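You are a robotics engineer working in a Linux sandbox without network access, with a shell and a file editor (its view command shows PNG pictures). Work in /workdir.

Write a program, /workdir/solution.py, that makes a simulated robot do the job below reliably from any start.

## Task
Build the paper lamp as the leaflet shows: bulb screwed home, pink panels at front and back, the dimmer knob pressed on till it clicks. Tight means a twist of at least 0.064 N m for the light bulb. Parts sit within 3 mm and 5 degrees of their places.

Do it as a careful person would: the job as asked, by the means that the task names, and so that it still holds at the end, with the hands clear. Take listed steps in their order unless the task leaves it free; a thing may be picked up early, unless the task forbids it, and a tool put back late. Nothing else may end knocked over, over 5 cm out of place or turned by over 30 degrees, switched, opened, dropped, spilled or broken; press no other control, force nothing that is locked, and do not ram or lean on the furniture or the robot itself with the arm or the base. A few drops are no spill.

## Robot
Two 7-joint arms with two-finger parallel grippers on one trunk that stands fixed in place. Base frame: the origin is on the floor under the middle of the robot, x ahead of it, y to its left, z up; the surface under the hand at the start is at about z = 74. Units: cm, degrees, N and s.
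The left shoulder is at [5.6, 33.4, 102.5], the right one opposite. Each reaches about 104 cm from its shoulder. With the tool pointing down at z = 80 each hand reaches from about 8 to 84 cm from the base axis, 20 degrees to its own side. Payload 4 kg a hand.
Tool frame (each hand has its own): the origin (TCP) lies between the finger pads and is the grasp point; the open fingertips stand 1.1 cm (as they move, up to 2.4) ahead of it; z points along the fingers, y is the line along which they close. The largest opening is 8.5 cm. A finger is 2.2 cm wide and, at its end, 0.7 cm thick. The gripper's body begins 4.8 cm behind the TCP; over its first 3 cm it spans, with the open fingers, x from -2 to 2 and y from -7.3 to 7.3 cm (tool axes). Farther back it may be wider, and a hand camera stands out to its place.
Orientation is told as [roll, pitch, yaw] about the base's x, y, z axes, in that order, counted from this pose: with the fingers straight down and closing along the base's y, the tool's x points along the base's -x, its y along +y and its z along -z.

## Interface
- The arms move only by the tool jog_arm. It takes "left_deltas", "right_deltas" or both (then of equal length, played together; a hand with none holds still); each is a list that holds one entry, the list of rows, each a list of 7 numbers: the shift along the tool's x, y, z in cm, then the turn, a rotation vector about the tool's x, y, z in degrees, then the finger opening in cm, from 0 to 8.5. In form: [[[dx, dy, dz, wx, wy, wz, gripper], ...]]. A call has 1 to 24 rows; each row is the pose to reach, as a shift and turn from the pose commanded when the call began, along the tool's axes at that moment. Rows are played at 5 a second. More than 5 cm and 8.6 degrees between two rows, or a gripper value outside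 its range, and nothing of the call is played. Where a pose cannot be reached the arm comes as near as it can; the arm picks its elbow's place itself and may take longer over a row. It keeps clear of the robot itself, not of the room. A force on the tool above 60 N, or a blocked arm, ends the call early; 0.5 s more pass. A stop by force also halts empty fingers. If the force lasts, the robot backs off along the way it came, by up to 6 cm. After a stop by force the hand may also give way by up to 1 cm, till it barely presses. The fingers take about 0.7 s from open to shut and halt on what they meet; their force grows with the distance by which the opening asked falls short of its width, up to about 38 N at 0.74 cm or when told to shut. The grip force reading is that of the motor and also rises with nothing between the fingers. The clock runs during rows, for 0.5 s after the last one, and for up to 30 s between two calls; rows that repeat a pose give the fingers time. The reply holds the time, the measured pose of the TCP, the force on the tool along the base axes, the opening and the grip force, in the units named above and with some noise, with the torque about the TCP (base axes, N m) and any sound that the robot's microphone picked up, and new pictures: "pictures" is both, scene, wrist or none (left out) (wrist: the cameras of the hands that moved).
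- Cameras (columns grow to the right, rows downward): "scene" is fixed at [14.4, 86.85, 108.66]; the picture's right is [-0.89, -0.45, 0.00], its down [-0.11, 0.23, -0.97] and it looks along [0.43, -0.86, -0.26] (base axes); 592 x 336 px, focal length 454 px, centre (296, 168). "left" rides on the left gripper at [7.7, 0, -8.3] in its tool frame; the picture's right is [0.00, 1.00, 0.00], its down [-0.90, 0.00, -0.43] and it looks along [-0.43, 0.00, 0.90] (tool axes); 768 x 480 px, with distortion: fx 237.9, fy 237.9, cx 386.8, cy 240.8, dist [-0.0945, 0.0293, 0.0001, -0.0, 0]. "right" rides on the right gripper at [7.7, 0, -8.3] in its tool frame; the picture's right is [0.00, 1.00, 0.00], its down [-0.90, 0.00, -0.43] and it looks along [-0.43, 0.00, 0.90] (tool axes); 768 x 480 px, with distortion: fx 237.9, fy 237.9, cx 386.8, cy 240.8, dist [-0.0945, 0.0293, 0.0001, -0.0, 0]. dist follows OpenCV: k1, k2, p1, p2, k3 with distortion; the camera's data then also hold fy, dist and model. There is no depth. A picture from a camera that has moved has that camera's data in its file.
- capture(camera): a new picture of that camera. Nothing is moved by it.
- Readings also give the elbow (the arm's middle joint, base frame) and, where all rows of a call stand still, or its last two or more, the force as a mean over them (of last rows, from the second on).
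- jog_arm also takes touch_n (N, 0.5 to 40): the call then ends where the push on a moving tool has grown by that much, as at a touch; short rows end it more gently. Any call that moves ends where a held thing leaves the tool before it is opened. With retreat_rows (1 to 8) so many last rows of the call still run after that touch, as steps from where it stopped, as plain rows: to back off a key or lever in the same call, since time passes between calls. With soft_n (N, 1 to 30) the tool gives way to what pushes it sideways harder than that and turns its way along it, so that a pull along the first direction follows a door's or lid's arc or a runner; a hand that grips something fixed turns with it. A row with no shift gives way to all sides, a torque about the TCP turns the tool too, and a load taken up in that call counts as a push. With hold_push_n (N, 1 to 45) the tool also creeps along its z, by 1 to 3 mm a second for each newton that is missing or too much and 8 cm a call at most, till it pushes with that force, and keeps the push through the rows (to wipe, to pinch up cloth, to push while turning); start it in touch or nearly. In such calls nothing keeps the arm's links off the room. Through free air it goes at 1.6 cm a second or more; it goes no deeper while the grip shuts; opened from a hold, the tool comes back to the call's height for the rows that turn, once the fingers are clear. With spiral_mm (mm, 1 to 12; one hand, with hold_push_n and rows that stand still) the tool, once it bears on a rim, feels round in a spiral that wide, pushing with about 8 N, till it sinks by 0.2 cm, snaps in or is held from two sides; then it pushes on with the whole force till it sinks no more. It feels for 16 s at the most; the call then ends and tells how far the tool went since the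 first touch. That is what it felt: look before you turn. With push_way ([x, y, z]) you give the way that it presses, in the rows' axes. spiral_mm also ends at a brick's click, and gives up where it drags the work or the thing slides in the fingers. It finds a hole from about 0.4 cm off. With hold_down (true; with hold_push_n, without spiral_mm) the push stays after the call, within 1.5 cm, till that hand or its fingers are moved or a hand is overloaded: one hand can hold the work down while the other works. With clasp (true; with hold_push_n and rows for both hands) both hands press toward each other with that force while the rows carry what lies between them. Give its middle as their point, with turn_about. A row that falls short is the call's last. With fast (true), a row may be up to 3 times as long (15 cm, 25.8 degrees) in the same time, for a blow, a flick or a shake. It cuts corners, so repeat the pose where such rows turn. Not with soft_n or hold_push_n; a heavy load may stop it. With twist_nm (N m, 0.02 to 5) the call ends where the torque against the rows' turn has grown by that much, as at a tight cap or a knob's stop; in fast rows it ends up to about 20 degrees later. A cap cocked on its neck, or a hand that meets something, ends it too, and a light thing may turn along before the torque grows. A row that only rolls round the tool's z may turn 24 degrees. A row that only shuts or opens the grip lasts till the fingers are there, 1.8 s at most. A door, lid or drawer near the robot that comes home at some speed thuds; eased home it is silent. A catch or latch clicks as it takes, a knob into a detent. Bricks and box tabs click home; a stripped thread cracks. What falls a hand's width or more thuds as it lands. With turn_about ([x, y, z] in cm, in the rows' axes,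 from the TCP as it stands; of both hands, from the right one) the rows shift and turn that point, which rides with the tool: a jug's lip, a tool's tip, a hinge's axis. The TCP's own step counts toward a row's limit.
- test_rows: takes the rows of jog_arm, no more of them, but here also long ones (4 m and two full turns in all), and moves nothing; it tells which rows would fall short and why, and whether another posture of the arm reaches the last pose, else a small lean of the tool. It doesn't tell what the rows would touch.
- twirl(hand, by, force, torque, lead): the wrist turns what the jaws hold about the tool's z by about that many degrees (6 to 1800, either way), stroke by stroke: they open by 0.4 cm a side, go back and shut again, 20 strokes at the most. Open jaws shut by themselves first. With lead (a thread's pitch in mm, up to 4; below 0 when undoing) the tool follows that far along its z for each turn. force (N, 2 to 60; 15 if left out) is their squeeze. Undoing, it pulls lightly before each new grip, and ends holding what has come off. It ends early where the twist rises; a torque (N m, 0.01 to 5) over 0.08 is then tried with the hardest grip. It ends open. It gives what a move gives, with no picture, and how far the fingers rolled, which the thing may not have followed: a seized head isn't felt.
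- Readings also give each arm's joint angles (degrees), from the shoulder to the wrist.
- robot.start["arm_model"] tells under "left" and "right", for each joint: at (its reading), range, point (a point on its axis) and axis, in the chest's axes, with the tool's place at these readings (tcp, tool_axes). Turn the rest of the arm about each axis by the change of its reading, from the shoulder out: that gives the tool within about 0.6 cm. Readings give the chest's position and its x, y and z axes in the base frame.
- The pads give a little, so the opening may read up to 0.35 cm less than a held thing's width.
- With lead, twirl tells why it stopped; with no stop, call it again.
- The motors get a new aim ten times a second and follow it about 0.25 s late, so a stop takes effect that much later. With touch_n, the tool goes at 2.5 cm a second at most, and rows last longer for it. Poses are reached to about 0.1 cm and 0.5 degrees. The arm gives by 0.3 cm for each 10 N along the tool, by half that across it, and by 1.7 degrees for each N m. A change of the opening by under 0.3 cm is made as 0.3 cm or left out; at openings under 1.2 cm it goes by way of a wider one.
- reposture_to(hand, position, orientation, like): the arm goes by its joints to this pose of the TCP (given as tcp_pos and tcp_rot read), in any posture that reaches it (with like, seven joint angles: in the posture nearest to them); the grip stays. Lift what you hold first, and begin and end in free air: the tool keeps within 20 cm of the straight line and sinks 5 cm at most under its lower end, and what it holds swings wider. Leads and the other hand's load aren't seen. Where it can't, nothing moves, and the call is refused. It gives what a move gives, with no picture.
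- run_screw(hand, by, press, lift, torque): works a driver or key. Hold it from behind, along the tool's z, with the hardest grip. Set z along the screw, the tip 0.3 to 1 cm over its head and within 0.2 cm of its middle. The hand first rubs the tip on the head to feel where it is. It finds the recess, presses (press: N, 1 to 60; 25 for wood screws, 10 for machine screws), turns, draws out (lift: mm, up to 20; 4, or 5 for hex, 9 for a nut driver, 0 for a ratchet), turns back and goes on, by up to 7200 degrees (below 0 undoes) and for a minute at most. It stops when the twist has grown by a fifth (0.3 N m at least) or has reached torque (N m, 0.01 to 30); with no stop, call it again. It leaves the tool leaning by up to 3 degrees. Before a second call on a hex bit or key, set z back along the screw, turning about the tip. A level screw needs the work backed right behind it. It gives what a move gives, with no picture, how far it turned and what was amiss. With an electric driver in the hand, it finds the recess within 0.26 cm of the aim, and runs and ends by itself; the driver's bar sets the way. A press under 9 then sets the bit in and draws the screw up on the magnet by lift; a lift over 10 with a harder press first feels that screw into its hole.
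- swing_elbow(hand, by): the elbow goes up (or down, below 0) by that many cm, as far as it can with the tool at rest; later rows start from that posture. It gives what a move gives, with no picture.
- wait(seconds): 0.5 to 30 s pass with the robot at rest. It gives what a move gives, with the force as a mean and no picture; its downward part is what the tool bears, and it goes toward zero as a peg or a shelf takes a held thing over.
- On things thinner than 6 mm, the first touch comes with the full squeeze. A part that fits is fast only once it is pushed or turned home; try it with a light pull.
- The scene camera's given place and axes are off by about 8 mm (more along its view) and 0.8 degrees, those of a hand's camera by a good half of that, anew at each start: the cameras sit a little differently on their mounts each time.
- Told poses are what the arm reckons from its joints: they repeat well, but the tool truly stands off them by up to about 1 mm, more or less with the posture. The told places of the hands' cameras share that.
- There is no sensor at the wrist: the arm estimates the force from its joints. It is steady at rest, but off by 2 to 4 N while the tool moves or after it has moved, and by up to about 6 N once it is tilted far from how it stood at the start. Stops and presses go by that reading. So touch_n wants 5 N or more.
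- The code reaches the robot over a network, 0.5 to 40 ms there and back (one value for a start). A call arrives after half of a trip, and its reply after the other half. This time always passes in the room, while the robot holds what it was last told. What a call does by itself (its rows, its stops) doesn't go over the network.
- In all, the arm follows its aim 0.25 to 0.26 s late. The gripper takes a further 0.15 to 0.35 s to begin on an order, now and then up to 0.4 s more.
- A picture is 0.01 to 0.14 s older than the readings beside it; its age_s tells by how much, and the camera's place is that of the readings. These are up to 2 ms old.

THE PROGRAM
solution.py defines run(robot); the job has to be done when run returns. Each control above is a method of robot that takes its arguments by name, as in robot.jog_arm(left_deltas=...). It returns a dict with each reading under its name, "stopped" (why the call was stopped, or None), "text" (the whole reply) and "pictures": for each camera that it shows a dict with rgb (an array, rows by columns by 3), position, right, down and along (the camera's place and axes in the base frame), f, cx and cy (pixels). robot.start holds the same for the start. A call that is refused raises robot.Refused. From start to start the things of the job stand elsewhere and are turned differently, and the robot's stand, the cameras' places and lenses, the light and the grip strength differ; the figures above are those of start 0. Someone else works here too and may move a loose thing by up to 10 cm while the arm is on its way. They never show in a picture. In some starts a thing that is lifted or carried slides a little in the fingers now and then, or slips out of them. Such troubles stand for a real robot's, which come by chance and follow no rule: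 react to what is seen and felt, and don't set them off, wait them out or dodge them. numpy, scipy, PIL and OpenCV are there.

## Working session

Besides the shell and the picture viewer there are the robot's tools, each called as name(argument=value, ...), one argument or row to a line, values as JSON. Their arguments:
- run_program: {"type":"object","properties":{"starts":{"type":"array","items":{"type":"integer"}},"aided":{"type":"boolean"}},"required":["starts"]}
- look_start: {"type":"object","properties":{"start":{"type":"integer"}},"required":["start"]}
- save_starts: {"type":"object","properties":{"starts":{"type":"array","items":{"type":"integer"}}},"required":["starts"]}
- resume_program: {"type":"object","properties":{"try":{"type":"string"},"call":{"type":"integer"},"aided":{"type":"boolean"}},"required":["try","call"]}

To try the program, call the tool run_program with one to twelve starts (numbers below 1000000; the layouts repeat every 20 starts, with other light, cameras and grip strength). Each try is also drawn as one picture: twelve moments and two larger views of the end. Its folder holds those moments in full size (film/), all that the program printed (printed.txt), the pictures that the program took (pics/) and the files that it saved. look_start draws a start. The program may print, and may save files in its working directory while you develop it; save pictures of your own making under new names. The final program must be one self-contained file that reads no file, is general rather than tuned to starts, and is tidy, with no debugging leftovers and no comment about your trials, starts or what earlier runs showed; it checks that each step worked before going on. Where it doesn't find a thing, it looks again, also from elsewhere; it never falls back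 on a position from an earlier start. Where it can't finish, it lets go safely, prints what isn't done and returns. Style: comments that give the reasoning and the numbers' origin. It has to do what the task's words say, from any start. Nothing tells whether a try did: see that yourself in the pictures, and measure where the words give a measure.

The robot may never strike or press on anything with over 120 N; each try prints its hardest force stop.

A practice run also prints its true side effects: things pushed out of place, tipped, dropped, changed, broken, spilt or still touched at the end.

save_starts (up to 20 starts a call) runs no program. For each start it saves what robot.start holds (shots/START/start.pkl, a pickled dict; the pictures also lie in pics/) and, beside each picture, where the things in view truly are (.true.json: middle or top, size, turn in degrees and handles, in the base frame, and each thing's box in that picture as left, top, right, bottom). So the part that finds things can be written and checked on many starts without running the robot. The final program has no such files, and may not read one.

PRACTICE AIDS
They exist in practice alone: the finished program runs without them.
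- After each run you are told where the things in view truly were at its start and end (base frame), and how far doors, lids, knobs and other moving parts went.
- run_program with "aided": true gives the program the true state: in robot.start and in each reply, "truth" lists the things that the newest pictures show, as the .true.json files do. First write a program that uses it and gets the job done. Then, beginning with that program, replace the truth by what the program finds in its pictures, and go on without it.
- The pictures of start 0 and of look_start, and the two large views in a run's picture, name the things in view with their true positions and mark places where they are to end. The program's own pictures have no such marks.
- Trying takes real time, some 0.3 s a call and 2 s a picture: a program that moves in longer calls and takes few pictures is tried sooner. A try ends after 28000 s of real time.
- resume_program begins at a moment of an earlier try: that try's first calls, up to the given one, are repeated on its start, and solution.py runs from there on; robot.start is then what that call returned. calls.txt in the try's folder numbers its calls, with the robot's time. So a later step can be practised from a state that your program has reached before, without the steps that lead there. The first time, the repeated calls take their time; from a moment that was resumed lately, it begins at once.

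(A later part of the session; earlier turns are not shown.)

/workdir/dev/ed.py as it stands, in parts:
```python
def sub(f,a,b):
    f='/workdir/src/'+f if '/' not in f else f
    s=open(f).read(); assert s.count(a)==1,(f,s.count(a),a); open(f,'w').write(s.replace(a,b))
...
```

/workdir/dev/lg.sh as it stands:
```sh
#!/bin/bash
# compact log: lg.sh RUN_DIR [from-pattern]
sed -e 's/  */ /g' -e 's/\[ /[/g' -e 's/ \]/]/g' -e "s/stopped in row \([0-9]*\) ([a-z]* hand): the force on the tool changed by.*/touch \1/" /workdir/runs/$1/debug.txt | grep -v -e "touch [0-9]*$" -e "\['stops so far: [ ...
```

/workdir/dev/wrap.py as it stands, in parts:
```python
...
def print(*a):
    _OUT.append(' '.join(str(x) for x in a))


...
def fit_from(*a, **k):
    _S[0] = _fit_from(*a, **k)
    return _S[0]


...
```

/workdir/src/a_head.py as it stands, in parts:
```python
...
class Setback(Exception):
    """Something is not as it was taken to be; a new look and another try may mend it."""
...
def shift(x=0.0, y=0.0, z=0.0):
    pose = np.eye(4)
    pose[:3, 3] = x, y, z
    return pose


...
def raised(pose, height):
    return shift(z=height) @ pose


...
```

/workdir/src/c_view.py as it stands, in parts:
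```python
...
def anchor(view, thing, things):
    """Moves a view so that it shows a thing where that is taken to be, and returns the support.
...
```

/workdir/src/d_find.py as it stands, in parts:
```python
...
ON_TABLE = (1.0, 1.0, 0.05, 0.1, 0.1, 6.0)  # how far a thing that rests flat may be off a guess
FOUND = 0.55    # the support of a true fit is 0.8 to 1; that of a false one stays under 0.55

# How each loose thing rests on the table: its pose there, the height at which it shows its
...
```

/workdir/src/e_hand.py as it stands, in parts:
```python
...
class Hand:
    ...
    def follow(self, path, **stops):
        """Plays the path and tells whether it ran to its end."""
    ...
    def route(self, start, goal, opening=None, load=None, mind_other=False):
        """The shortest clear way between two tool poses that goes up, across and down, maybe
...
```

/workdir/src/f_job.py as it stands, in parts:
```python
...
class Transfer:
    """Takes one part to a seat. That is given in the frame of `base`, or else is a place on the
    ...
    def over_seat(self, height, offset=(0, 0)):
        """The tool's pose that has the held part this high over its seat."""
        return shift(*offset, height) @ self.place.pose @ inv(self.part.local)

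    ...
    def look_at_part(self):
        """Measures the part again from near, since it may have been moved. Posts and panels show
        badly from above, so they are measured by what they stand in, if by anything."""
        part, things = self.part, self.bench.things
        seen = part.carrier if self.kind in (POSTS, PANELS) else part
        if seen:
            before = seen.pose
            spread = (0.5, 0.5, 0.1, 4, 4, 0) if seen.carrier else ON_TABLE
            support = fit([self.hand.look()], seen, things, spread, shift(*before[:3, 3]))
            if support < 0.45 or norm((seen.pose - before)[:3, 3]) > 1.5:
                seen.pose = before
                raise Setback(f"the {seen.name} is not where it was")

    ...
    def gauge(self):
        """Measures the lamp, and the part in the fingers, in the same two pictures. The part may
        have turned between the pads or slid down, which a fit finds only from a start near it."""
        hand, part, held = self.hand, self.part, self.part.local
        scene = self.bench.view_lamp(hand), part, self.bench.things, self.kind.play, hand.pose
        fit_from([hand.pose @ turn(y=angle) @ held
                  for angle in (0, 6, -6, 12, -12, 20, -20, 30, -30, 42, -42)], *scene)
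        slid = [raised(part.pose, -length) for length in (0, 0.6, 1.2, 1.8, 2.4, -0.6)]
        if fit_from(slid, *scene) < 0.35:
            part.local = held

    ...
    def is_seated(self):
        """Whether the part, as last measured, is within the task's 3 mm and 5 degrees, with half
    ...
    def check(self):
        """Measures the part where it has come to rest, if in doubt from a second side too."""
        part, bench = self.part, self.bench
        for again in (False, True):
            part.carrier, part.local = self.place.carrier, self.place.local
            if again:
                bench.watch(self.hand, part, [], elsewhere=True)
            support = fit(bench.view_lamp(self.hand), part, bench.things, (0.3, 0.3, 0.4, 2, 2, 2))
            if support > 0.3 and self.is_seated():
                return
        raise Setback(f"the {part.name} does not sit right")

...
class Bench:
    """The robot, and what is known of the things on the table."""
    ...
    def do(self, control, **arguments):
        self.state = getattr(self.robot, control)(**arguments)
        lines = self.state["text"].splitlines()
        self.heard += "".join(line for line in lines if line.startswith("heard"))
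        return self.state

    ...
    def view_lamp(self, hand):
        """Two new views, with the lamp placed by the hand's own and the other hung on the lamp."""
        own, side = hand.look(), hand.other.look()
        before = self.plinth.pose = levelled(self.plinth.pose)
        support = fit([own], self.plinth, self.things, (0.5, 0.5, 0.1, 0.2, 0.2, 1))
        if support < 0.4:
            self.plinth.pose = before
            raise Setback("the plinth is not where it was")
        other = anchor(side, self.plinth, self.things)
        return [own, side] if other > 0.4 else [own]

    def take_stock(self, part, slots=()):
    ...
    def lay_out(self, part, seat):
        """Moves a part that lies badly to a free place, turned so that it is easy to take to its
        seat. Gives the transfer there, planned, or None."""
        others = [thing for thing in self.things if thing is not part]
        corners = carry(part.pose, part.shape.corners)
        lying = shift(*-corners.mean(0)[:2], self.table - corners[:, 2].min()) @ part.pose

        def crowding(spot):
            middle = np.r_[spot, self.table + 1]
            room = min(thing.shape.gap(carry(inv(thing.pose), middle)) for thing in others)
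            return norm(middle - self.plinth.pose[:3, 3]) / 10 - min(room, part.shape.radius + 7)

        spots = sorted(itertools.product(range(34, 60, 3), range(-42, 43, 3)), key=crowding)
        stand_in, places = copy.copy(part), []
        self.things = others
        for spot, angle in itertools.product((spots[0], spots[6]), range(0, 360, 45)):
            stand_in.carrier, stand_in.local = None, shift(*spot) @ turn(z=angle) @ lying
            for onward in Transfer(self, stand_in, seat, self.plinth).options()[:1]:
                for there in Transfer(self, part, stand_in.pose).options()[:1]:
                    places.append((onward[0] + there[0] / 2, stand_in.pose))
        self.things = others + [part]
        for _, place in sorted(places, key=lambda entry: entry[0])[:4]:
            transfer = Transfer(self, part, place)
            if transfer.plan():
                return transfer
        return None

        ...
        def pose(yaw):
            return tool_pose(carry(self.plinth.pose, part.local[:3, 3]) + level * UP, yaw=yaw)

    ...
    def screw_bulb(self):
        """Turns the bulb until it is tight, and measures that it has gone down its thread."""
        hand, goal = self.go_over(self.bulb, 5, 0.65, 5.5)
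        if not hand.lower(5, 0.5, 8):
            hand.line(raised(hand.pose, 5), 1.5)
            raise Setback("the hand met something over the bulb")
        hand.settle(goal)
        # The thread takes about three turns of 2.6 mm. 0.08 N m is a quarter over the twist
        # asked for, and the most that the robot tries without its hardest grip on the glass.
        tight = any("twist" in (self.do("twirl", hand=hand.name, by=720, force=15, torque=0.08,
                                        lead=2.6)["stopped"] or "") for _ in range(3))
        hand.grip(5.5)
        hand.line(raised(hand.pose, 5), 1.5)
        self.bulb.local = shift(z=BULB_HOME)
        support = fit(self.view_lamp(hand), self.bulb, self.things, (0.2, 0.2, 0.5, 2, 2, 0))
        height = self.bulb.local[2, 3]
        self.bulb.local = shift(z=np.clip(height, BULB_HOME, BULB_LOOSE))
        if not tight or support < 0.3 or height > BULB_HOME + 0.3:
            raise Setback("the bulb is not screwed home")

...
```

```bash
cd /workdir && cat > tmp/e.py <<'EOF'
exec(open('/workdir/dev/ed.py').read())
F='f_job.py'
sub(F,'if support < 0.45 or norm((seen.pose - before)[:3, 3]) > 1.5:','if support < GLIMPSED or norm((seen.pose - before)[:3, 3]) > 1.5:')
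sub(F,'if fit_from(slid, *scene) < 0.35:','if fit_from(slid, *scene) < GLIMPSED:')
sub(F,'if support > 0.3 and self.is_seated():','if support > GLIMPSED and self.is_seated():')
sub(F,'''        if support < 0.4:
            self.plinth.pose = before
            raise Setback("the plinth is not where it was")
        other = anchor(side, self.plinth, self.things)
        return [own, side] if other > 0.4 else [own]
''','''        if support < GLIMPSED:
            self.plinth.pose = before
            raise Setback("the plinth is not where it was")
        return [own, side] if anchor(side, self.plinth, self.things) > GLIMPSED else [own]
''')
sub(F,'if not tight or support < 0.3 or height','if not tight or support < GLIMPSED or height')
sub('d_find.py','''FOUND = 0.55    # the support of a true fit is 0.8 to 1; that of a false one stays under 0.55
''','''FOUND = 0.55    # the support that tells a thing from a look-alike; a clear view gives 0.8 to 1
GLIMPSED = 0.3  # the support that tells it is still where it was, even if half of it is in shade
''')
sub(F,'range(34, 60, 3), range(-42, 43, 3)','range(37, 60, 3), range(-42, 43, 3)')
EOF
python3 tmp/e.py
cat > dev/drop2.py <<'EOF'


# ---- experiment: let chosen parts fall on their way, or believe them elsewhere, once each
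_come, _pick, _survey = Transfer.come_over_seat, Transfer.pick, Bench.survey
_PLAN = {}


def _new_survey(self):
    _survey(self)
    rng = np.random.default_rng(int(self.robot.start['pictures']['left']['rgb'].astype(float).sum()) % 100000)
    _PLAN['rng'] = rng
    for p in rng.permutation(self.posts)[:2]:
        _PLAN[id(p)] = 'carry'
    _PLAN[id(rng.choice(self.panels))] = 'lift'
    a, b, c = rng.permutation([self.knob, self.lid, self.frame, self.bulb])[:3]
    _PLAN[id(a)] = 'carry' if a is not self.bulb else 'lift'
    if not b.carrier:
        _PLAN[id(b)] = 'belief'


def _new_come(self):
    how = _PLAN.pop(id(self.part), None)
    if how in ('carry', 'lift'):
        hand, rng = self.hand, _PLAN['rng']
        path = hand.route(hand.swing, self.over_seat(self.hover), load=hand.load)[:4] if how == 'carry' else [raised(hand.pose, 1.5 * k) for k in (1, 2, 3)]
        rows = hand.rows(path)
        for r in rows[hand.name + '_deltas'][0][int(rng.integers(0, 2)):]:
            r[6] = self.kind.width + 0.6
        hand.asked = self.kind.width + 0.6
        self.bench.do('jog_arm', **rows)
        print('DROP', how, self.part.name)
        hand.follow([hand.pose])
    _come(self)


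def _new_pick(self):
    if _PLAN.get(id(self.part)) == 'belief':
        del _PLAN[id(self.part)]
        self.part.pose = shift(-4, 4 * np.sign(self.part.pose[1, 3])) @ self.part.pose
        print('BELIEF', self.part.name)
    _pick(self)


Bench.survey, Transfer.come_over_seat, Transfer.pick = _new_survey, _new_come, _new_pick
EOF
dev/mk.sh dev/wrap.py dev/drop2.py
```

```text
1884 solution.py
```

run_program(
  starts=[121,123,127,132,134,138],
  aided=true,
)

```text
start 121: the program ran to its end; ended at 775 s after 544 calls; force stops 0; side effects: none; picture: runs/019_start121/film.png
truly, at the start (base frame, cm): grooved post middle [59.3, 33.3, 83.2], turned -80.0 degrees; grooved post middle [60.1, 28.2, 83.2], turned -80.0 degrees; grooved post middle [61.0, 23.0, 83.2], turned -80.0 degrees; grooved post middle [61.9, 17.9, 83.2], turned -80.0 degrees; pink lamp panel middle [60.0, -29.8, 81.5], turned -30.0 degrees; white lamp panel middle [57.5, -34.1, 81.5], turned -30.0 degrees; pink lamp panel middle [55.1, -38.1, 81.5], turned -30.0 degrees; white lamp panel middle [52.6, -42.4, 81.5], turned -30.0 degrees; top frame middle [33.9, 19.9, 74.6], turned -72.0 degrees; lamp lid middle [40.4, 38.8, 75.6], turned 24.0 degrees; light bulb middle [50.1, 9.1, 75.4], turned -134.0 degrees; dimmer knob middle [33.4, -18.1, 74.8], turned 54.0 degrees; post holder middle [61.0, 22.9, 75.1], turned -80.0 degrees; lamp plinth middle [45.9, -5.0, 76.2], turned -90.0 degrees; beige kit box middle [81.9, 47.0, 77.5], turned -87.0 degrees; panel holder middle [56.3, -36.1, 75.3], turned -120.0 degrees
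truly, at the end (base frame, cm): grooved post middle [53.3, 11.9, 75.0], turned 150.0 degrees; grooved post middle [42.7, -10.2, 83.6], turned -1.0 degrees; grooved post middle [53.1, 0.2, 83.6], turned -1.0 degrees; grooved post middle [53.1, -10.2, 83.6], turned 1.0 degrees; pink lamp panel middle [60.0, -29.8, 81.5], turned -30.0 degrees; white lamp panel middle [57.5, -34.1, 81.5], turned -30.0 degrees; pink lamp panel middle [55.1, -38.1, 81.5], turned -30.0 degrees; white lamp panel middle [52.6, -42.4, 81.5], turned -30.0 degrees; top frame middle [33.9, 19.9, 74.6], turned -72.0 degrees; lamp lid middle [40.4, 38.8, 75.6], turned 24.0 degrees; light bulb middle [47.9, -5.0, 79.9], turned 22.0 degrees; dimmer knob middle [38.7, -5.0, 77.5], turned -34.0 degrees; panel holder middle [56.3, -36.1, 75.3], turned -120.0 degrees; post holder middle [61.0, 22.9, 75.1], turned -80.0 degrees; lamp plinth middle [45.9, -5.0, 76.2], turned -90.0 degrees
Setback: the bulb is not where it was.
Setback: the post slipped out of the fingers.
Setback: the post slipped out of the fingers.
Stopped: neither hand has a clear way with the post. Not done: posts, white panels, pink panels, top frame, lid.
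calls 544 pictures 116 real 949 cpu 84

start 123: the program ran to its end; ended at 744 s after 521 calls; force stops 0; side effects: none; picture: runs/019_start123/film.png
truly, at the start (base frame, cm): grooved post middle [67.1, 26.2, 83.2], turned -88.0 degrees; grooved post middle [67.2, 21.0, 83.2], turned -88.0 degrees; grooved post middle [67.4, 15.8, 83.2], turned -88.0 degrees; grooved post middle [67.6, 10.6, 83.2], turned -88.0 degrees; pink lamp panel middle [65.1, -31.8, 81.5], turned -24.0 degrees; white lamp panel middle [63.1, -36.3, 81.5], turned -24.0 degrees; pink lamp panel middle [61.2, -40.5, 81.5], turned -24.0 degrees; white lamp panel middle [59.2, -45.1, 81.5], turned -24.0 degrees; top frame middle [40.2, 11.0, 74.6], turned 5.0 degrees; lamp lid middle [54.4, 29.5, 75.6], turned -153.0 degrees; light bulb middle [67.8, 5.0, 77.7], turned -88.0 degrees; dimmer knob middle [38.6, -26.6, 74.8], turned -23.0 degrees; post holder middle [67.4, 15.7, 75.1], turned -88.0 degrees; lamp plinth middle [50.9, -10.0, 76.2], turned -90.0 degrees; panel holder middle [62.1, -38.4, 75.3], turned -114.0 degrees
truly, at the end (base frame, cm): grooved post middle [37.0, -42.0, 75.0], turned 131.0 degrees; grooved post middle [47.7, -15.3, 83.6], turned -1.0 degrees; grooved post middle [58.1, -4.9, 83.6], turned 0.0 degrees; grooved post middle [58.1, -15.2, 83.6], turned -179.0 degrees; pink lamp panel middle [65.1, -31.8, 81.5], turned -24.0 degrees; white lamp panel middle [63.1, -36.3, 81.5], turned -24.0 degrees; pink lamp panel middle [61.2, -40.5, 81.5], turned -24.0 degrees; white lamp panel middle [59.2, -45.1, 81.5], turned -24.0 degrees; top frame middle [40.1, 10.9, 74.6], turned 5.0 degrees; lamp lid middle [54.4, 29.5, 75.6],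 turned -153.0 degrees; light bulb middle [52.9, -10.0, 79.9], turned -13.0 degrees; dimmer knob middle [43.7, -10.1, 77.5], turned -122.0 degrees; panel holder middle [62.1, -38.4, 75.3], turned -114.0 degrees; lamp plinth middle [50.9, -10.0, 76.2], turned -90.0 degrees; post holder middle [67.4, 15.7, 75.1], turned -88.0 degrees
Setback: the knob slipped out of the fingers.
Setback: the post slipped out of the fingers.
Setback: the post slipped out of the fingers.
Stopped: neither hand has a clear way with the post. Not done: posts, white panels, pink panels, top frame, lid.
calls 521 pictures 98 real 879 cpu 65

start 127: the program ran to its end; ended at 495 s after 321 calls; force stops 0; side effects: none; picture: runs/019_start127/film.png
truly, at the start (base frame, cm): grooved post middle [60.6, 33.0, 83.2], turned -89.0 degrees; grooved post middle [60.7, 27.8, 83.2], turned -89.0 degrees; grooved post middle [60.7, 22.6, 83.2], turned -89.0 degrees; grooved post middle [60.8, 17.4, 83.2], turned -89.0 degrees; pink lamp panel middle [50.3, -24.1, 81.5], turned 15.0 degrees; white lamp panel middle [51.6, -28.9, 81.5], turned 15.0 degrees; pink lamp panel middle [52.9, -33.3, 81.5], turned 15.0 degrees; white lamp panel middle [54.2, -38.1, 81.5], turned 15.0 degrees; top frame middle [40.5, 20.9, 74.6], turned 168.0 degrees; lamp lid middle [40.5, 40.4, 75.6], turned 10.0 degrees; light bulb middle [51.9, 20.3, 75.4], turned -145.0 degrees; dimmer knob middle [39.9, -19.6, 74.8], turned -92.0 degrees; lamp plinth middle [50.9, 0.0, 76.2], turned -90.0 degrees; post holder middle [60.7, 22.5, 75.1], turned -89.0 degrees; panel holder middle [52.2, -31.1, 75.3], turned -75.0 degrees; lamp leaflet middle [83.8, -3.4, 87.3], turned -91.0 degrees
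truly, at the end (base frame, cm): grooved post middle [60.6, 33.0, 83.2], turned -89.0 degrees; grooved post middle [60.7, 27.8, 83.2], turned -89.0 degrees; grooved post middle [60.7, 22.6, 83.2], turned -89.0 degrees; grooved post middle [61.8, 4.0, 76.2], turned 91.0 degrees; pink lamp panel middle [50.3, -24.1, 81.5], turned 15.0 degrees; white lamp panel middle [51.6, -28.9, 81.5], turned 15.0 degrees; pink lamp panel middle [52.9, -33.3, 81.5], turned 15.0 degrees; white lamp panel middle [54.2, -38.1, 81.5], turned 15.0 degrees; top frame middle [40.5, 20.9, 74.6], turned 168.0 degrees; lamp lid middle [40.5, 40.4, 75.6], turned 10.0 degrees; light bulb middle [52.9, 0.1, 79.9], turned -58.0 degrees; dimmer knob middle [43.7, 0.0, 77.5], turned 168.0 degrees; panel holder middle [52.2, -31.1, 75.3], turned -75.0 degrees; post holder middle [60.7, 22.5, 75.1], turned -89.0 degrees
Setback: the knob is not where it was.
Setback: the post slipped out of the fingers.
Stopped: neither hand has a clear way with the post. Not done: posts, white panels, pink panels, top frame, lid.
calls 321 pictures 65 real 548 cpu 40

start 132: the program ran to its end; ended at 93 s after 49 calls; force stops 0; side effects: none; picture: runs/019_start132/film.png
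truly, at the start (base frame, cm): grooved post middle [64.3, 31.9, 83.2], turned -92.0 degrees; grooved post middle [64.1, 26.7, 83.2], turned -92.0 degrees; grooved post middle [63.9, 21.5, 83.2], turned -92.0 degrees; grooved post middle [63.7, 16.3, 83.2], turned -92.0 degrees; pink lamp panel middle [58.4, -25.0, 81.5], turned 16.0 degrees; white lamp panel middle [59.8, -29.8, 81.5], turned 16.0 degrees; pink lamp panel middle [61.0, -34.2, 81.5], turned 16.0 degrees; white lamp panel middle [62.4, -39.0, 81.5], turned 16.0 degrees; top frame middle [44.7, 14.2, 74.6], turned -96.0 degrees; lamp lid middle [44.0, 36.4, 75.6], turned -19.0 degrees; light bulb middle [59.5, 6.1, 75.4], turned -97.0 degrees; dimmer knob middle [32.9, -13.4, 74.8], turned -153.0 degrees; lamp plinth middle [50.9, -5.0, 76.2], turned -90.0 degrees; panel holder middle [60.4, -32.0, 75.3], turned -74.0 degrees; post holder middle [63.9, 21.4, 75.1], turned -92.0 degrees; lamp leaflet middle [82.7, -16.1, 87.3], turned -94.0 degrees
truly, at the end (base frame, cm): grooved post middle [64.3, 31.9, 83.2], turned -92.0 degrees; grooved post middle [64.1, 26.7, 83.2], turned -92.0 degrees; grooved post middle [63.9, 21.5, 83.2], turned -92.0 degrees; grooved post middle [63.7, 16.3, 83.2], turned -92.0 degrees; pink lamp panel middle [58.4, -25.0, 81.5], turned 16.0 degrees; white lamp panel middle [59.8, -29.8, 81.5], turned 16.0 degrees; pink lamp panel middle [61.0, -34.2, 81.5], turned 16.0 degrees; white lamp panel middle [62.4, -39.0, 81.5], turned 16.0 degrees; top frame middle [44.7, 14.2, 74.6], turned -96.0 degrees; lamp lid middle [44.0, 36.4, 75.6], turned -19.0 degrees; light bulb middle [59.5, 6.1, 75.4], turned -97.0 degrees; dimmer knob middle [32.9, -13.4, 74.8], turned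 -153.0 degrees; panel holder middle [60.4, -32.0, 75.3], turned -74.0 degrees; post holder middle [63.9, 21.4, 75.1], turned -92.0 degrees; lamp plinth middle [50.9, -5.0, 76.2], turned -90.0 degrees
Stopped: neither hand has a clear way with the bulb. Not done: bulb, knob, posts, white panels, pink panels, top frame, lid.
calls 49 pictures 14 real 125 cpu 38

start 134: the program ran to its end; ended at 1398 s after 1059 calls; force stops 0; side effects: none; picture: runs/019_start134/film.png
truly, at the start (base frame, cm): grooved post middle [70.5, 38.3, 83.2], turned -94.0 degrees; grooved post middle [70.1, 33.1, 83.2], turned -94.0 degrees; grooved post middle [69.7, 27.9, 83.2], turned -94.0 degrees; grooved post middle [69.4, 22.7, 83.2], turned -94.0 degrees; pink lamp panel middle [65.7, -24.1, 81.5], turned -16.0 degrees; white lamp panel middle [64.3, -28.9, 81.5], turned -16.0 degrees; pink lamp panel middle [63.1, -33.3, 81.5], turned -16.0 degrees; white lamp panel middle [61.7, -38.1, 81.5], turned -16.0 degrees; top frame middle [43.8, 17.3, 74.6], turned 101.0 degrees; lamp lid middle [55.0, 34.8, 75.6], turned 176.0 degrees; light bulb middle [56.3, 13.2, 75.4], turned -167.0 degrees; dimmer knob middle [44.5, -15.8, 74.8], turned -85.0 degrees; lamp plinth middle [55.9, 0.0, 76.2], turned -90.0 degrees; post holder middle [69.7, 27.8, 75.1], turned -94.0 degrees; panel holder middle [63.7, -31.1, 75.3], turned -106.0 degrees; lamp leaflet middle [87.0, -1.8, 87.3], turned -93.0 degrees
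truly, at the end (base frame, cm): grooved post middle [52.7, 5.3, 83.6], turned -91.0 degrees; grooved post middle [52.6, -5.3, 83.6], turned -1.0 degrees; grooved post middle [63.1, 5.2, 83.6], turned -91.0 degrees; grooved post middle [63.0, -5.5, 83.6], turned -1.0 degrees; pink lamp panel middle [65.2, -24.2, 81.5], turned -15.0 degrees; white lamp panel middle [57.8, -5.4, 83.5], turned -1.0 degrees; pink lamp panel middle [62.6, -33.6, 82.5], turned -16.0 degrees; white lamp panel middle [57.9, 5.2, 83.5], turned 0.0 degrees; top frame middle [43.8, 17.3, 74.6], turned 101.0 degrees; lamp lid middle [55.0, 34.8, 75.6], turned 176.0 degrees; dimmer knob middle [48.7, 0.2, 77.5], turned -129.0 degrees; panel holder middle [63.3, -31.2, 75.3], turned -105.0 degrees; post holder middle [69.8, 27.8, 75.1], turned -94.0 degrees
Setback: the knob is not where it was.
Setback: the post slipped out of the fingers.
Setback: the fingers missed the post.
Setback: the post slipped out of the fingers.
Setback: the white panel slipped out of the fingers.
Setback: the pink panel does not go into its seat.
Stopped: the pink panel is nowhere to be seen. Not done: pink panels, top frame, lid.
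calls 1059 pictures 213 real 1994 cpu 217

start 138: the program ran to its end; ended at 378 s after 244 calls; force stops 0; side effects: none; picture: runs/019_start138/film.png
truly, at the start (base frame, cm): grooved post middle [65.8, 35.2, 83.2], turned -82.0 degrees; grooved post middle [66.6, 30.0, 83.2], turned -82.0 degrees; grooved post middle [67.3, 24.9, 83.2], turned -82.0 degrees; grooved post middle [68.1, 19.7, 83.2], turned -82.0 degrees; pink lamp panel middle [61.6, -19.6, 81.5], turned 15.0 degrees; white lamp panel middle [62.9, -24.4, 81.5], turned 15.0 degrees; pink lamp panel middle [64.1, -28.8, 81.5], turned 15.0 degrees; white lamp panel middle [65.4, -33.7, 81.5], turned 15.0 degrees; top frame middle [46.8, 22.3, 74.6], turned -144.0 degrees; lamp lid middle [41.2, 43.1, 75.6], turned -136.0 degrees; light bulb middle [59.3, 20.7, 75.4], turned 126.0 degrees; dimmer knob middle [42.0, -13.9, 74.8], turned 17.0 degrees; lamp plinth middle [55.9, 0.0, 76.2], turned -90.0 degrees; panel holder middle [63.5, -26.6, 75.3], turned -75.0 degrees; post holder middle [67.3, 24.8, 75.1], turned -82.0 degrees
truly, at the end (base frame, cm): grooved post middle [65.8, 35.2, 83.2], turned -82.0 degrees; grooved post middle [66.6, 30.0, 83.2], turned -82.0 degrees; grooved post middle [67.3, 24.9, 83.2], turned -82.0 degrees; grooved post middle [74.3, 5.1, 75.0], turned -8.0 degrees; pink lamp panel middle [61.6, -19.6, 81.5], turned 15.0 degrees; white lamp panel middle [62.9, -24.4, 81.5], turned 15.0 degrees; pink lamp panel middle [64.1, -28.8, 81.5], turned 15.0 degrees; white lamp panel middle [65.4, -33.7, 81.5], turned 15.0 degrees; top frame middle [46.8, 22.3, 74.6], turned -144.0 degrees; lamp lid middle [41.2, 43.1, 75.6], turned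 -136.0 degrees; light bulb middle [57.9, 0.0, 79.9], turned -162.0 degrees; dimmer knob middle [48.7, 0.0, 77.5], turned -72.0 degrees; panel holder middle [63.5, -26.6, 75.3], turned -75.0 degrees; post holder middle [67.3, 24.8, 75.1], turned -82.0 degrees
Setback: the knob is not where it was.
Setback: the post slipped out of the fingers.
Stopped: neither hand has a clear way with the post. Not done: posts, white panels, pink panels, top frame, lid.
calls 244 pictures 50 real 424 cpu 30
```

```bash
cd /workdir && W=170 dev/lg.sh 019_start132 | grep -v " look " | head -40; echo ------; W=170 dev/lg.sh 019_start134 | grep -v " look " | sed -n '/== pink/,$p' | head -70
```

```text
 posture right [-1. 32. -40. 73. 20. 82. 143.]
 posture left [-10. 17. -24. 88. 7. 76. 165.]
found plinth [52.81 -5.06 77.6 0.29 0.34 -0.4]
calibrated left 0.98 [0.15 0.19 -0.38 -0.19 -0. -0.12] [52.86 -5.08 76.55 0. 0. 0.02]
calibrated right 0.99 [0.1 -0.32 0.78 -0.41 -0.23 -0.47] [52.91 -4.97 76.57 0. 0. -0.2]
found post holder [63.88 21.49 76.11 0.05 0.06 -91.94]
found panel rack [60.48 -31.93 76.55 -0. 0.02 105.76]
pink [0. 0. 0.72 0.92]
found top frame [44.76 14.33 73.96 0.02 -0. 83.98]
found lid [43.97 36.26 74.58 -0. 0. 71.3]
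found bulb [58.23 6.79 75.68 -98.59 24.29 121.8]
found knob [32.98 -13.29 73.96 0. -0. -0.7]
== bulb
 plan NONE 0
 lay out bulb
 plan NONE 0
 lay out bulb
 plan NONE 0
 lay out bulb
 plan NONE 0
 lay out bulb
 plan NONE 0
 lay out bulb
 plan NONE 0
 lay out bulb
Stopped: neither hand has a clear way with the bulb. Not done: bulb, knob, posts, white panels, pink panels, top frame, lid.
calls 49 pictures 14 real 125 cpu 38
------
== pink panel
 plan right [63.09 -33.48 87.22 -3.93 -14.42 -194.88] [63.02 -0.03 89.21 15.11 0.14 -90.04] grasp [0. 0. 12.6 -0. -165. -0.]
 near 0.97 [-0.19 0.4 0.06 -0. -0. 0.4]
 near 0.96 [0. -0. 0.06 0.02 -0. 0.06]
 lamp 0.67 0.64 [57.9 -0.09 76.64 -0.22 0.03 0.13]
 gauge 0.78 [0.04 0.09 0.09 -0.23 -0.01 0.55] off [-0.15 0. 17.36 -0.19 0.51 -0.74]
 lamp 0.70 0.65 [57.87 -0.07 76.67 -0.22 -0. 0.14]
 gauge 0.79 [0.07 -0.02 0.02 -0.07 -0.12 0.12] off [0.05 0.06 14.47 0.12 -0.21 -0.36]
 peck [0.07 -0.03 14.47 -0.36 -0.12 0.17] [-1.7, 1.0, 0.1]
 sunk False 14.00 [-0.6, -0.6, 1.1]
 lamp 0.71 0.65 [57.91 -0.07 76.66 -0.29 0.08 0.17]
 gauge 0.80 [0.03 -0.01 0. -0.12 -0.11 0.23] off [0.06 -0.07 14.55 -0.13 -0.15 -0.14]
 peck [0.07 -0.06 14.57 -0.13 -0.15 -0.14] [-0.9, 0.7, 0.4]
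 sunk False 14.01 [-1.1, 0.4, 1.7]
 lamp 0.64 0.81 [57.9 -0.05 76.69 -0.29 0. 0.4]
 gauge 0.50 [0.16 0.09 0.02 0.75 1.76 -1.21] off [-0.5 -0.01 14.63 -0.54 2. 1.06]
 peck [0.09 0.13 14.6 0.23 -0.4 -0.33] [-1.3, 1.2, -0.7]
 lamp 0.56 0.75 [57.92 -0.04 76.75 -0.21 0.22 0.56]
 gauge 0.57 [-1.45 -0.15 1.53 0.6 -6.28 -0.54] off [2.57 -0.19 11.16 -0.17 -6.66 0.15]
 sunk False 11.17 [0.3, 2.2, 1.1]
 lamp 0.59 0.77 [57.92 -0.07 76.78 -0.18 0.25 0.46]
 gauge 0.57 [-0.15 -0.01 -0.04 0.08 1.65 0.42] off [2.37 -0.23 14.53 -0.32 -5.13 -0.22]
 peck [0.11 -0.15 14.52 -0.06 0.16 0.36] [-1.1, 0.9, 1.0]
 lamp 0.68 0.80 [57.93 -0.09 76.74 -0.34 -0.03 0.34]
 gauge 0.59 [0.51 0.05 -0.45 0.13 1.62 -0.15] off [-0.74 -0.02 13.93 -0.31 2.25 0.75]
 sunk False 13.93 [-2.2, 0.0, 4.9]
 lamp 0.68 0.83 [57.9 -0.12 76.73 -0.37 -0.01 0.29]
 gauge 0.51 [0.02 -0.01 0.06 0.05 0.41 0.06] off [-0.81 -0.16 14.22 -0.45 2.3 0.79]
 peck [-0.02 0.07 14.67 0.21 -0.01 -0.31] [-0.6, 0.7, 0.5]
 sunk False 14.07 [-1.8, 1.8, 1.7]
 lamp 0.66 0.82 [57.92 -0.05 76.69 -0.3 -0.03 0.19]
 gauge 0.53 [-0.02 -0. -0.06 -0.21 -0.69 0.07] off [0.19 -0.02 14.63 0.26 -0.77 -0.33]
 peck [0.21 0.02 14.59 -0.02 -0.17 0.16] [-0.2, 0.3, 0.7]
 sunk False 14.07 [-1.0, 0.7, 1.5]
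 lamp 0.72 0.65 [57.93 -0.08 76.68 -0.3 -0.02 0.11]
 gauge 0.79 [0.72 0.02 -1.21 -1.47 1.84 1.37] off [-0.58 0.26 16.02 1.13 1.68 -1.5]
 lamp 0.74 0.65 [57.89 -0.07 76.66 -0.24 -0.02 0.14]
 gauge 0.80 [0. -0.02 -0.02 0.31 0.02 0.29] off [-0.02 0.11 14.57 -0.48 0.03 -0.07]
 peck [0.15 -0.08 14.56 0. -0.16 -0.1] [-2.3, 1.9, 0.5]
 sunk False 14.05 [0.1, 0.3, 1.3]
 lamp 0.69 0.64 [57.92 -0.09 76.67 -0.34 -0.05 0.12]
 gauge 0.70 [0.07 0.03 0.06 0.22 -0.28 -0.24] off [0.11 -0.04 14.5 -0.08 -0.05 0.29]
 peck [-0.03 -0.12 14.54 -0.08 0.05 -0.21] [-0.7, 1.3, 0.0]
 sunk False 13.92 [-1.0, 1.0, 2.2]
 lamp 0.71 0.65 [57.82 -0.16 76.58 -0.38 0.11 0.01]
 gauge 0.75 [-0.12 -0.01 0.05 0.29 0.16 -0.16] off [0.06 -0.17 14.61 -0.26 -0.06 0.05]
 peck [0.21 -0.02 14.61 -0.36 0.04 -0.02] [-0.1, 1.2, 1.3]
 sunk False 14.05 [-0.4, 1.6, 3.2]
 lamp 0.66 0.79 [57.88 -0.03 76.65 -0.31 -0.05 0.26]
 gauge 0.47 [0.29 0.09 -0.08 -0.12 0.36 -1.28] off [-0. 0.18 14.69 0.21 0.23 0.96]
 peck [0.06 0.29 14.67 0.01 -0.28 -0.08] [-1.7, 1.7, 1.5]
 sunk False 14.07 [-1.3, 1.7, 2.0]
 lamp 0.68 0.78 [57.85 -0.06 76.61 -0.3 0.01 0.33]
 gauge 0.56 [0.07 0.01 0. 0.2 -1.28 -0.35] off [0.27 0.32 14.73 -0.04 -1.55 0.23]
 peck [0.11 -0.23 14.77 -0.02 0.05 0.33] [-0.6, 0.2, 0.1]
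 sunk False 14.24 [-1.4, 1.9, 2.7]
 lamp 0.63 0.79 [57.83 -0.06 76.63 -0.33 -0.03 0.4]
 gauge 0.51 [0.1 -0.01 0.06 0.04 1.28 0.24] off [-0.33 -0.3 14.79 -0.25 1.36 0.07]
 peck [-0.09 0. 14.69 -0.36 -0.24 -0.11] [-0.5, 1.3, 0.4]
 lamp 0.67 0.80 [57.92 -0.08 76.69 -0.21 -0.01 0.25]
 gauge 0.63 [-1.47 -0.09 1.14 0.5 -5.08 -0.76] off [2.12 -0.25 11.52 -0.59 -5.44 0.96]
 sunk False 11.52 [-1.1, 0.6, 1.0]
 lamp 0.65 0.82 [57.92 -0.05 76.69 -0.29 0. 0.28]
 gauge 0.59 [1.15 0.1 -1.4 -0.69 4.46 0.63] off [0.29 -0.06 16.15 -0.02 -0.91 0.16]
 lamp 0.65 0.81 [57.89 -0.1 76.73 -0.34 0.09 0.34]
 gauge 0.54 [-0.06 0. 0.04 -0.03 0.17 -0.03] off [0.33 -0.05 14.39 -0.27 -0.09 0.02]
 peck [-0.2 0.27 14.57 0.21 -0.1 -0.01] [-0.7, -0.3, 0.4]
 sunk False 14.42 [-0.5, 0.1, 0.7]
 lamp 0.68 0.79 [57.91 -0.07 76.7 -0.32 -0.06 0.23]
 gauge 0.57 [-0.03 -0.01 0.32 0.02 0.03 0.09] off [-0.23 0.32 14.68 0.31 -0.19 0.05]
```

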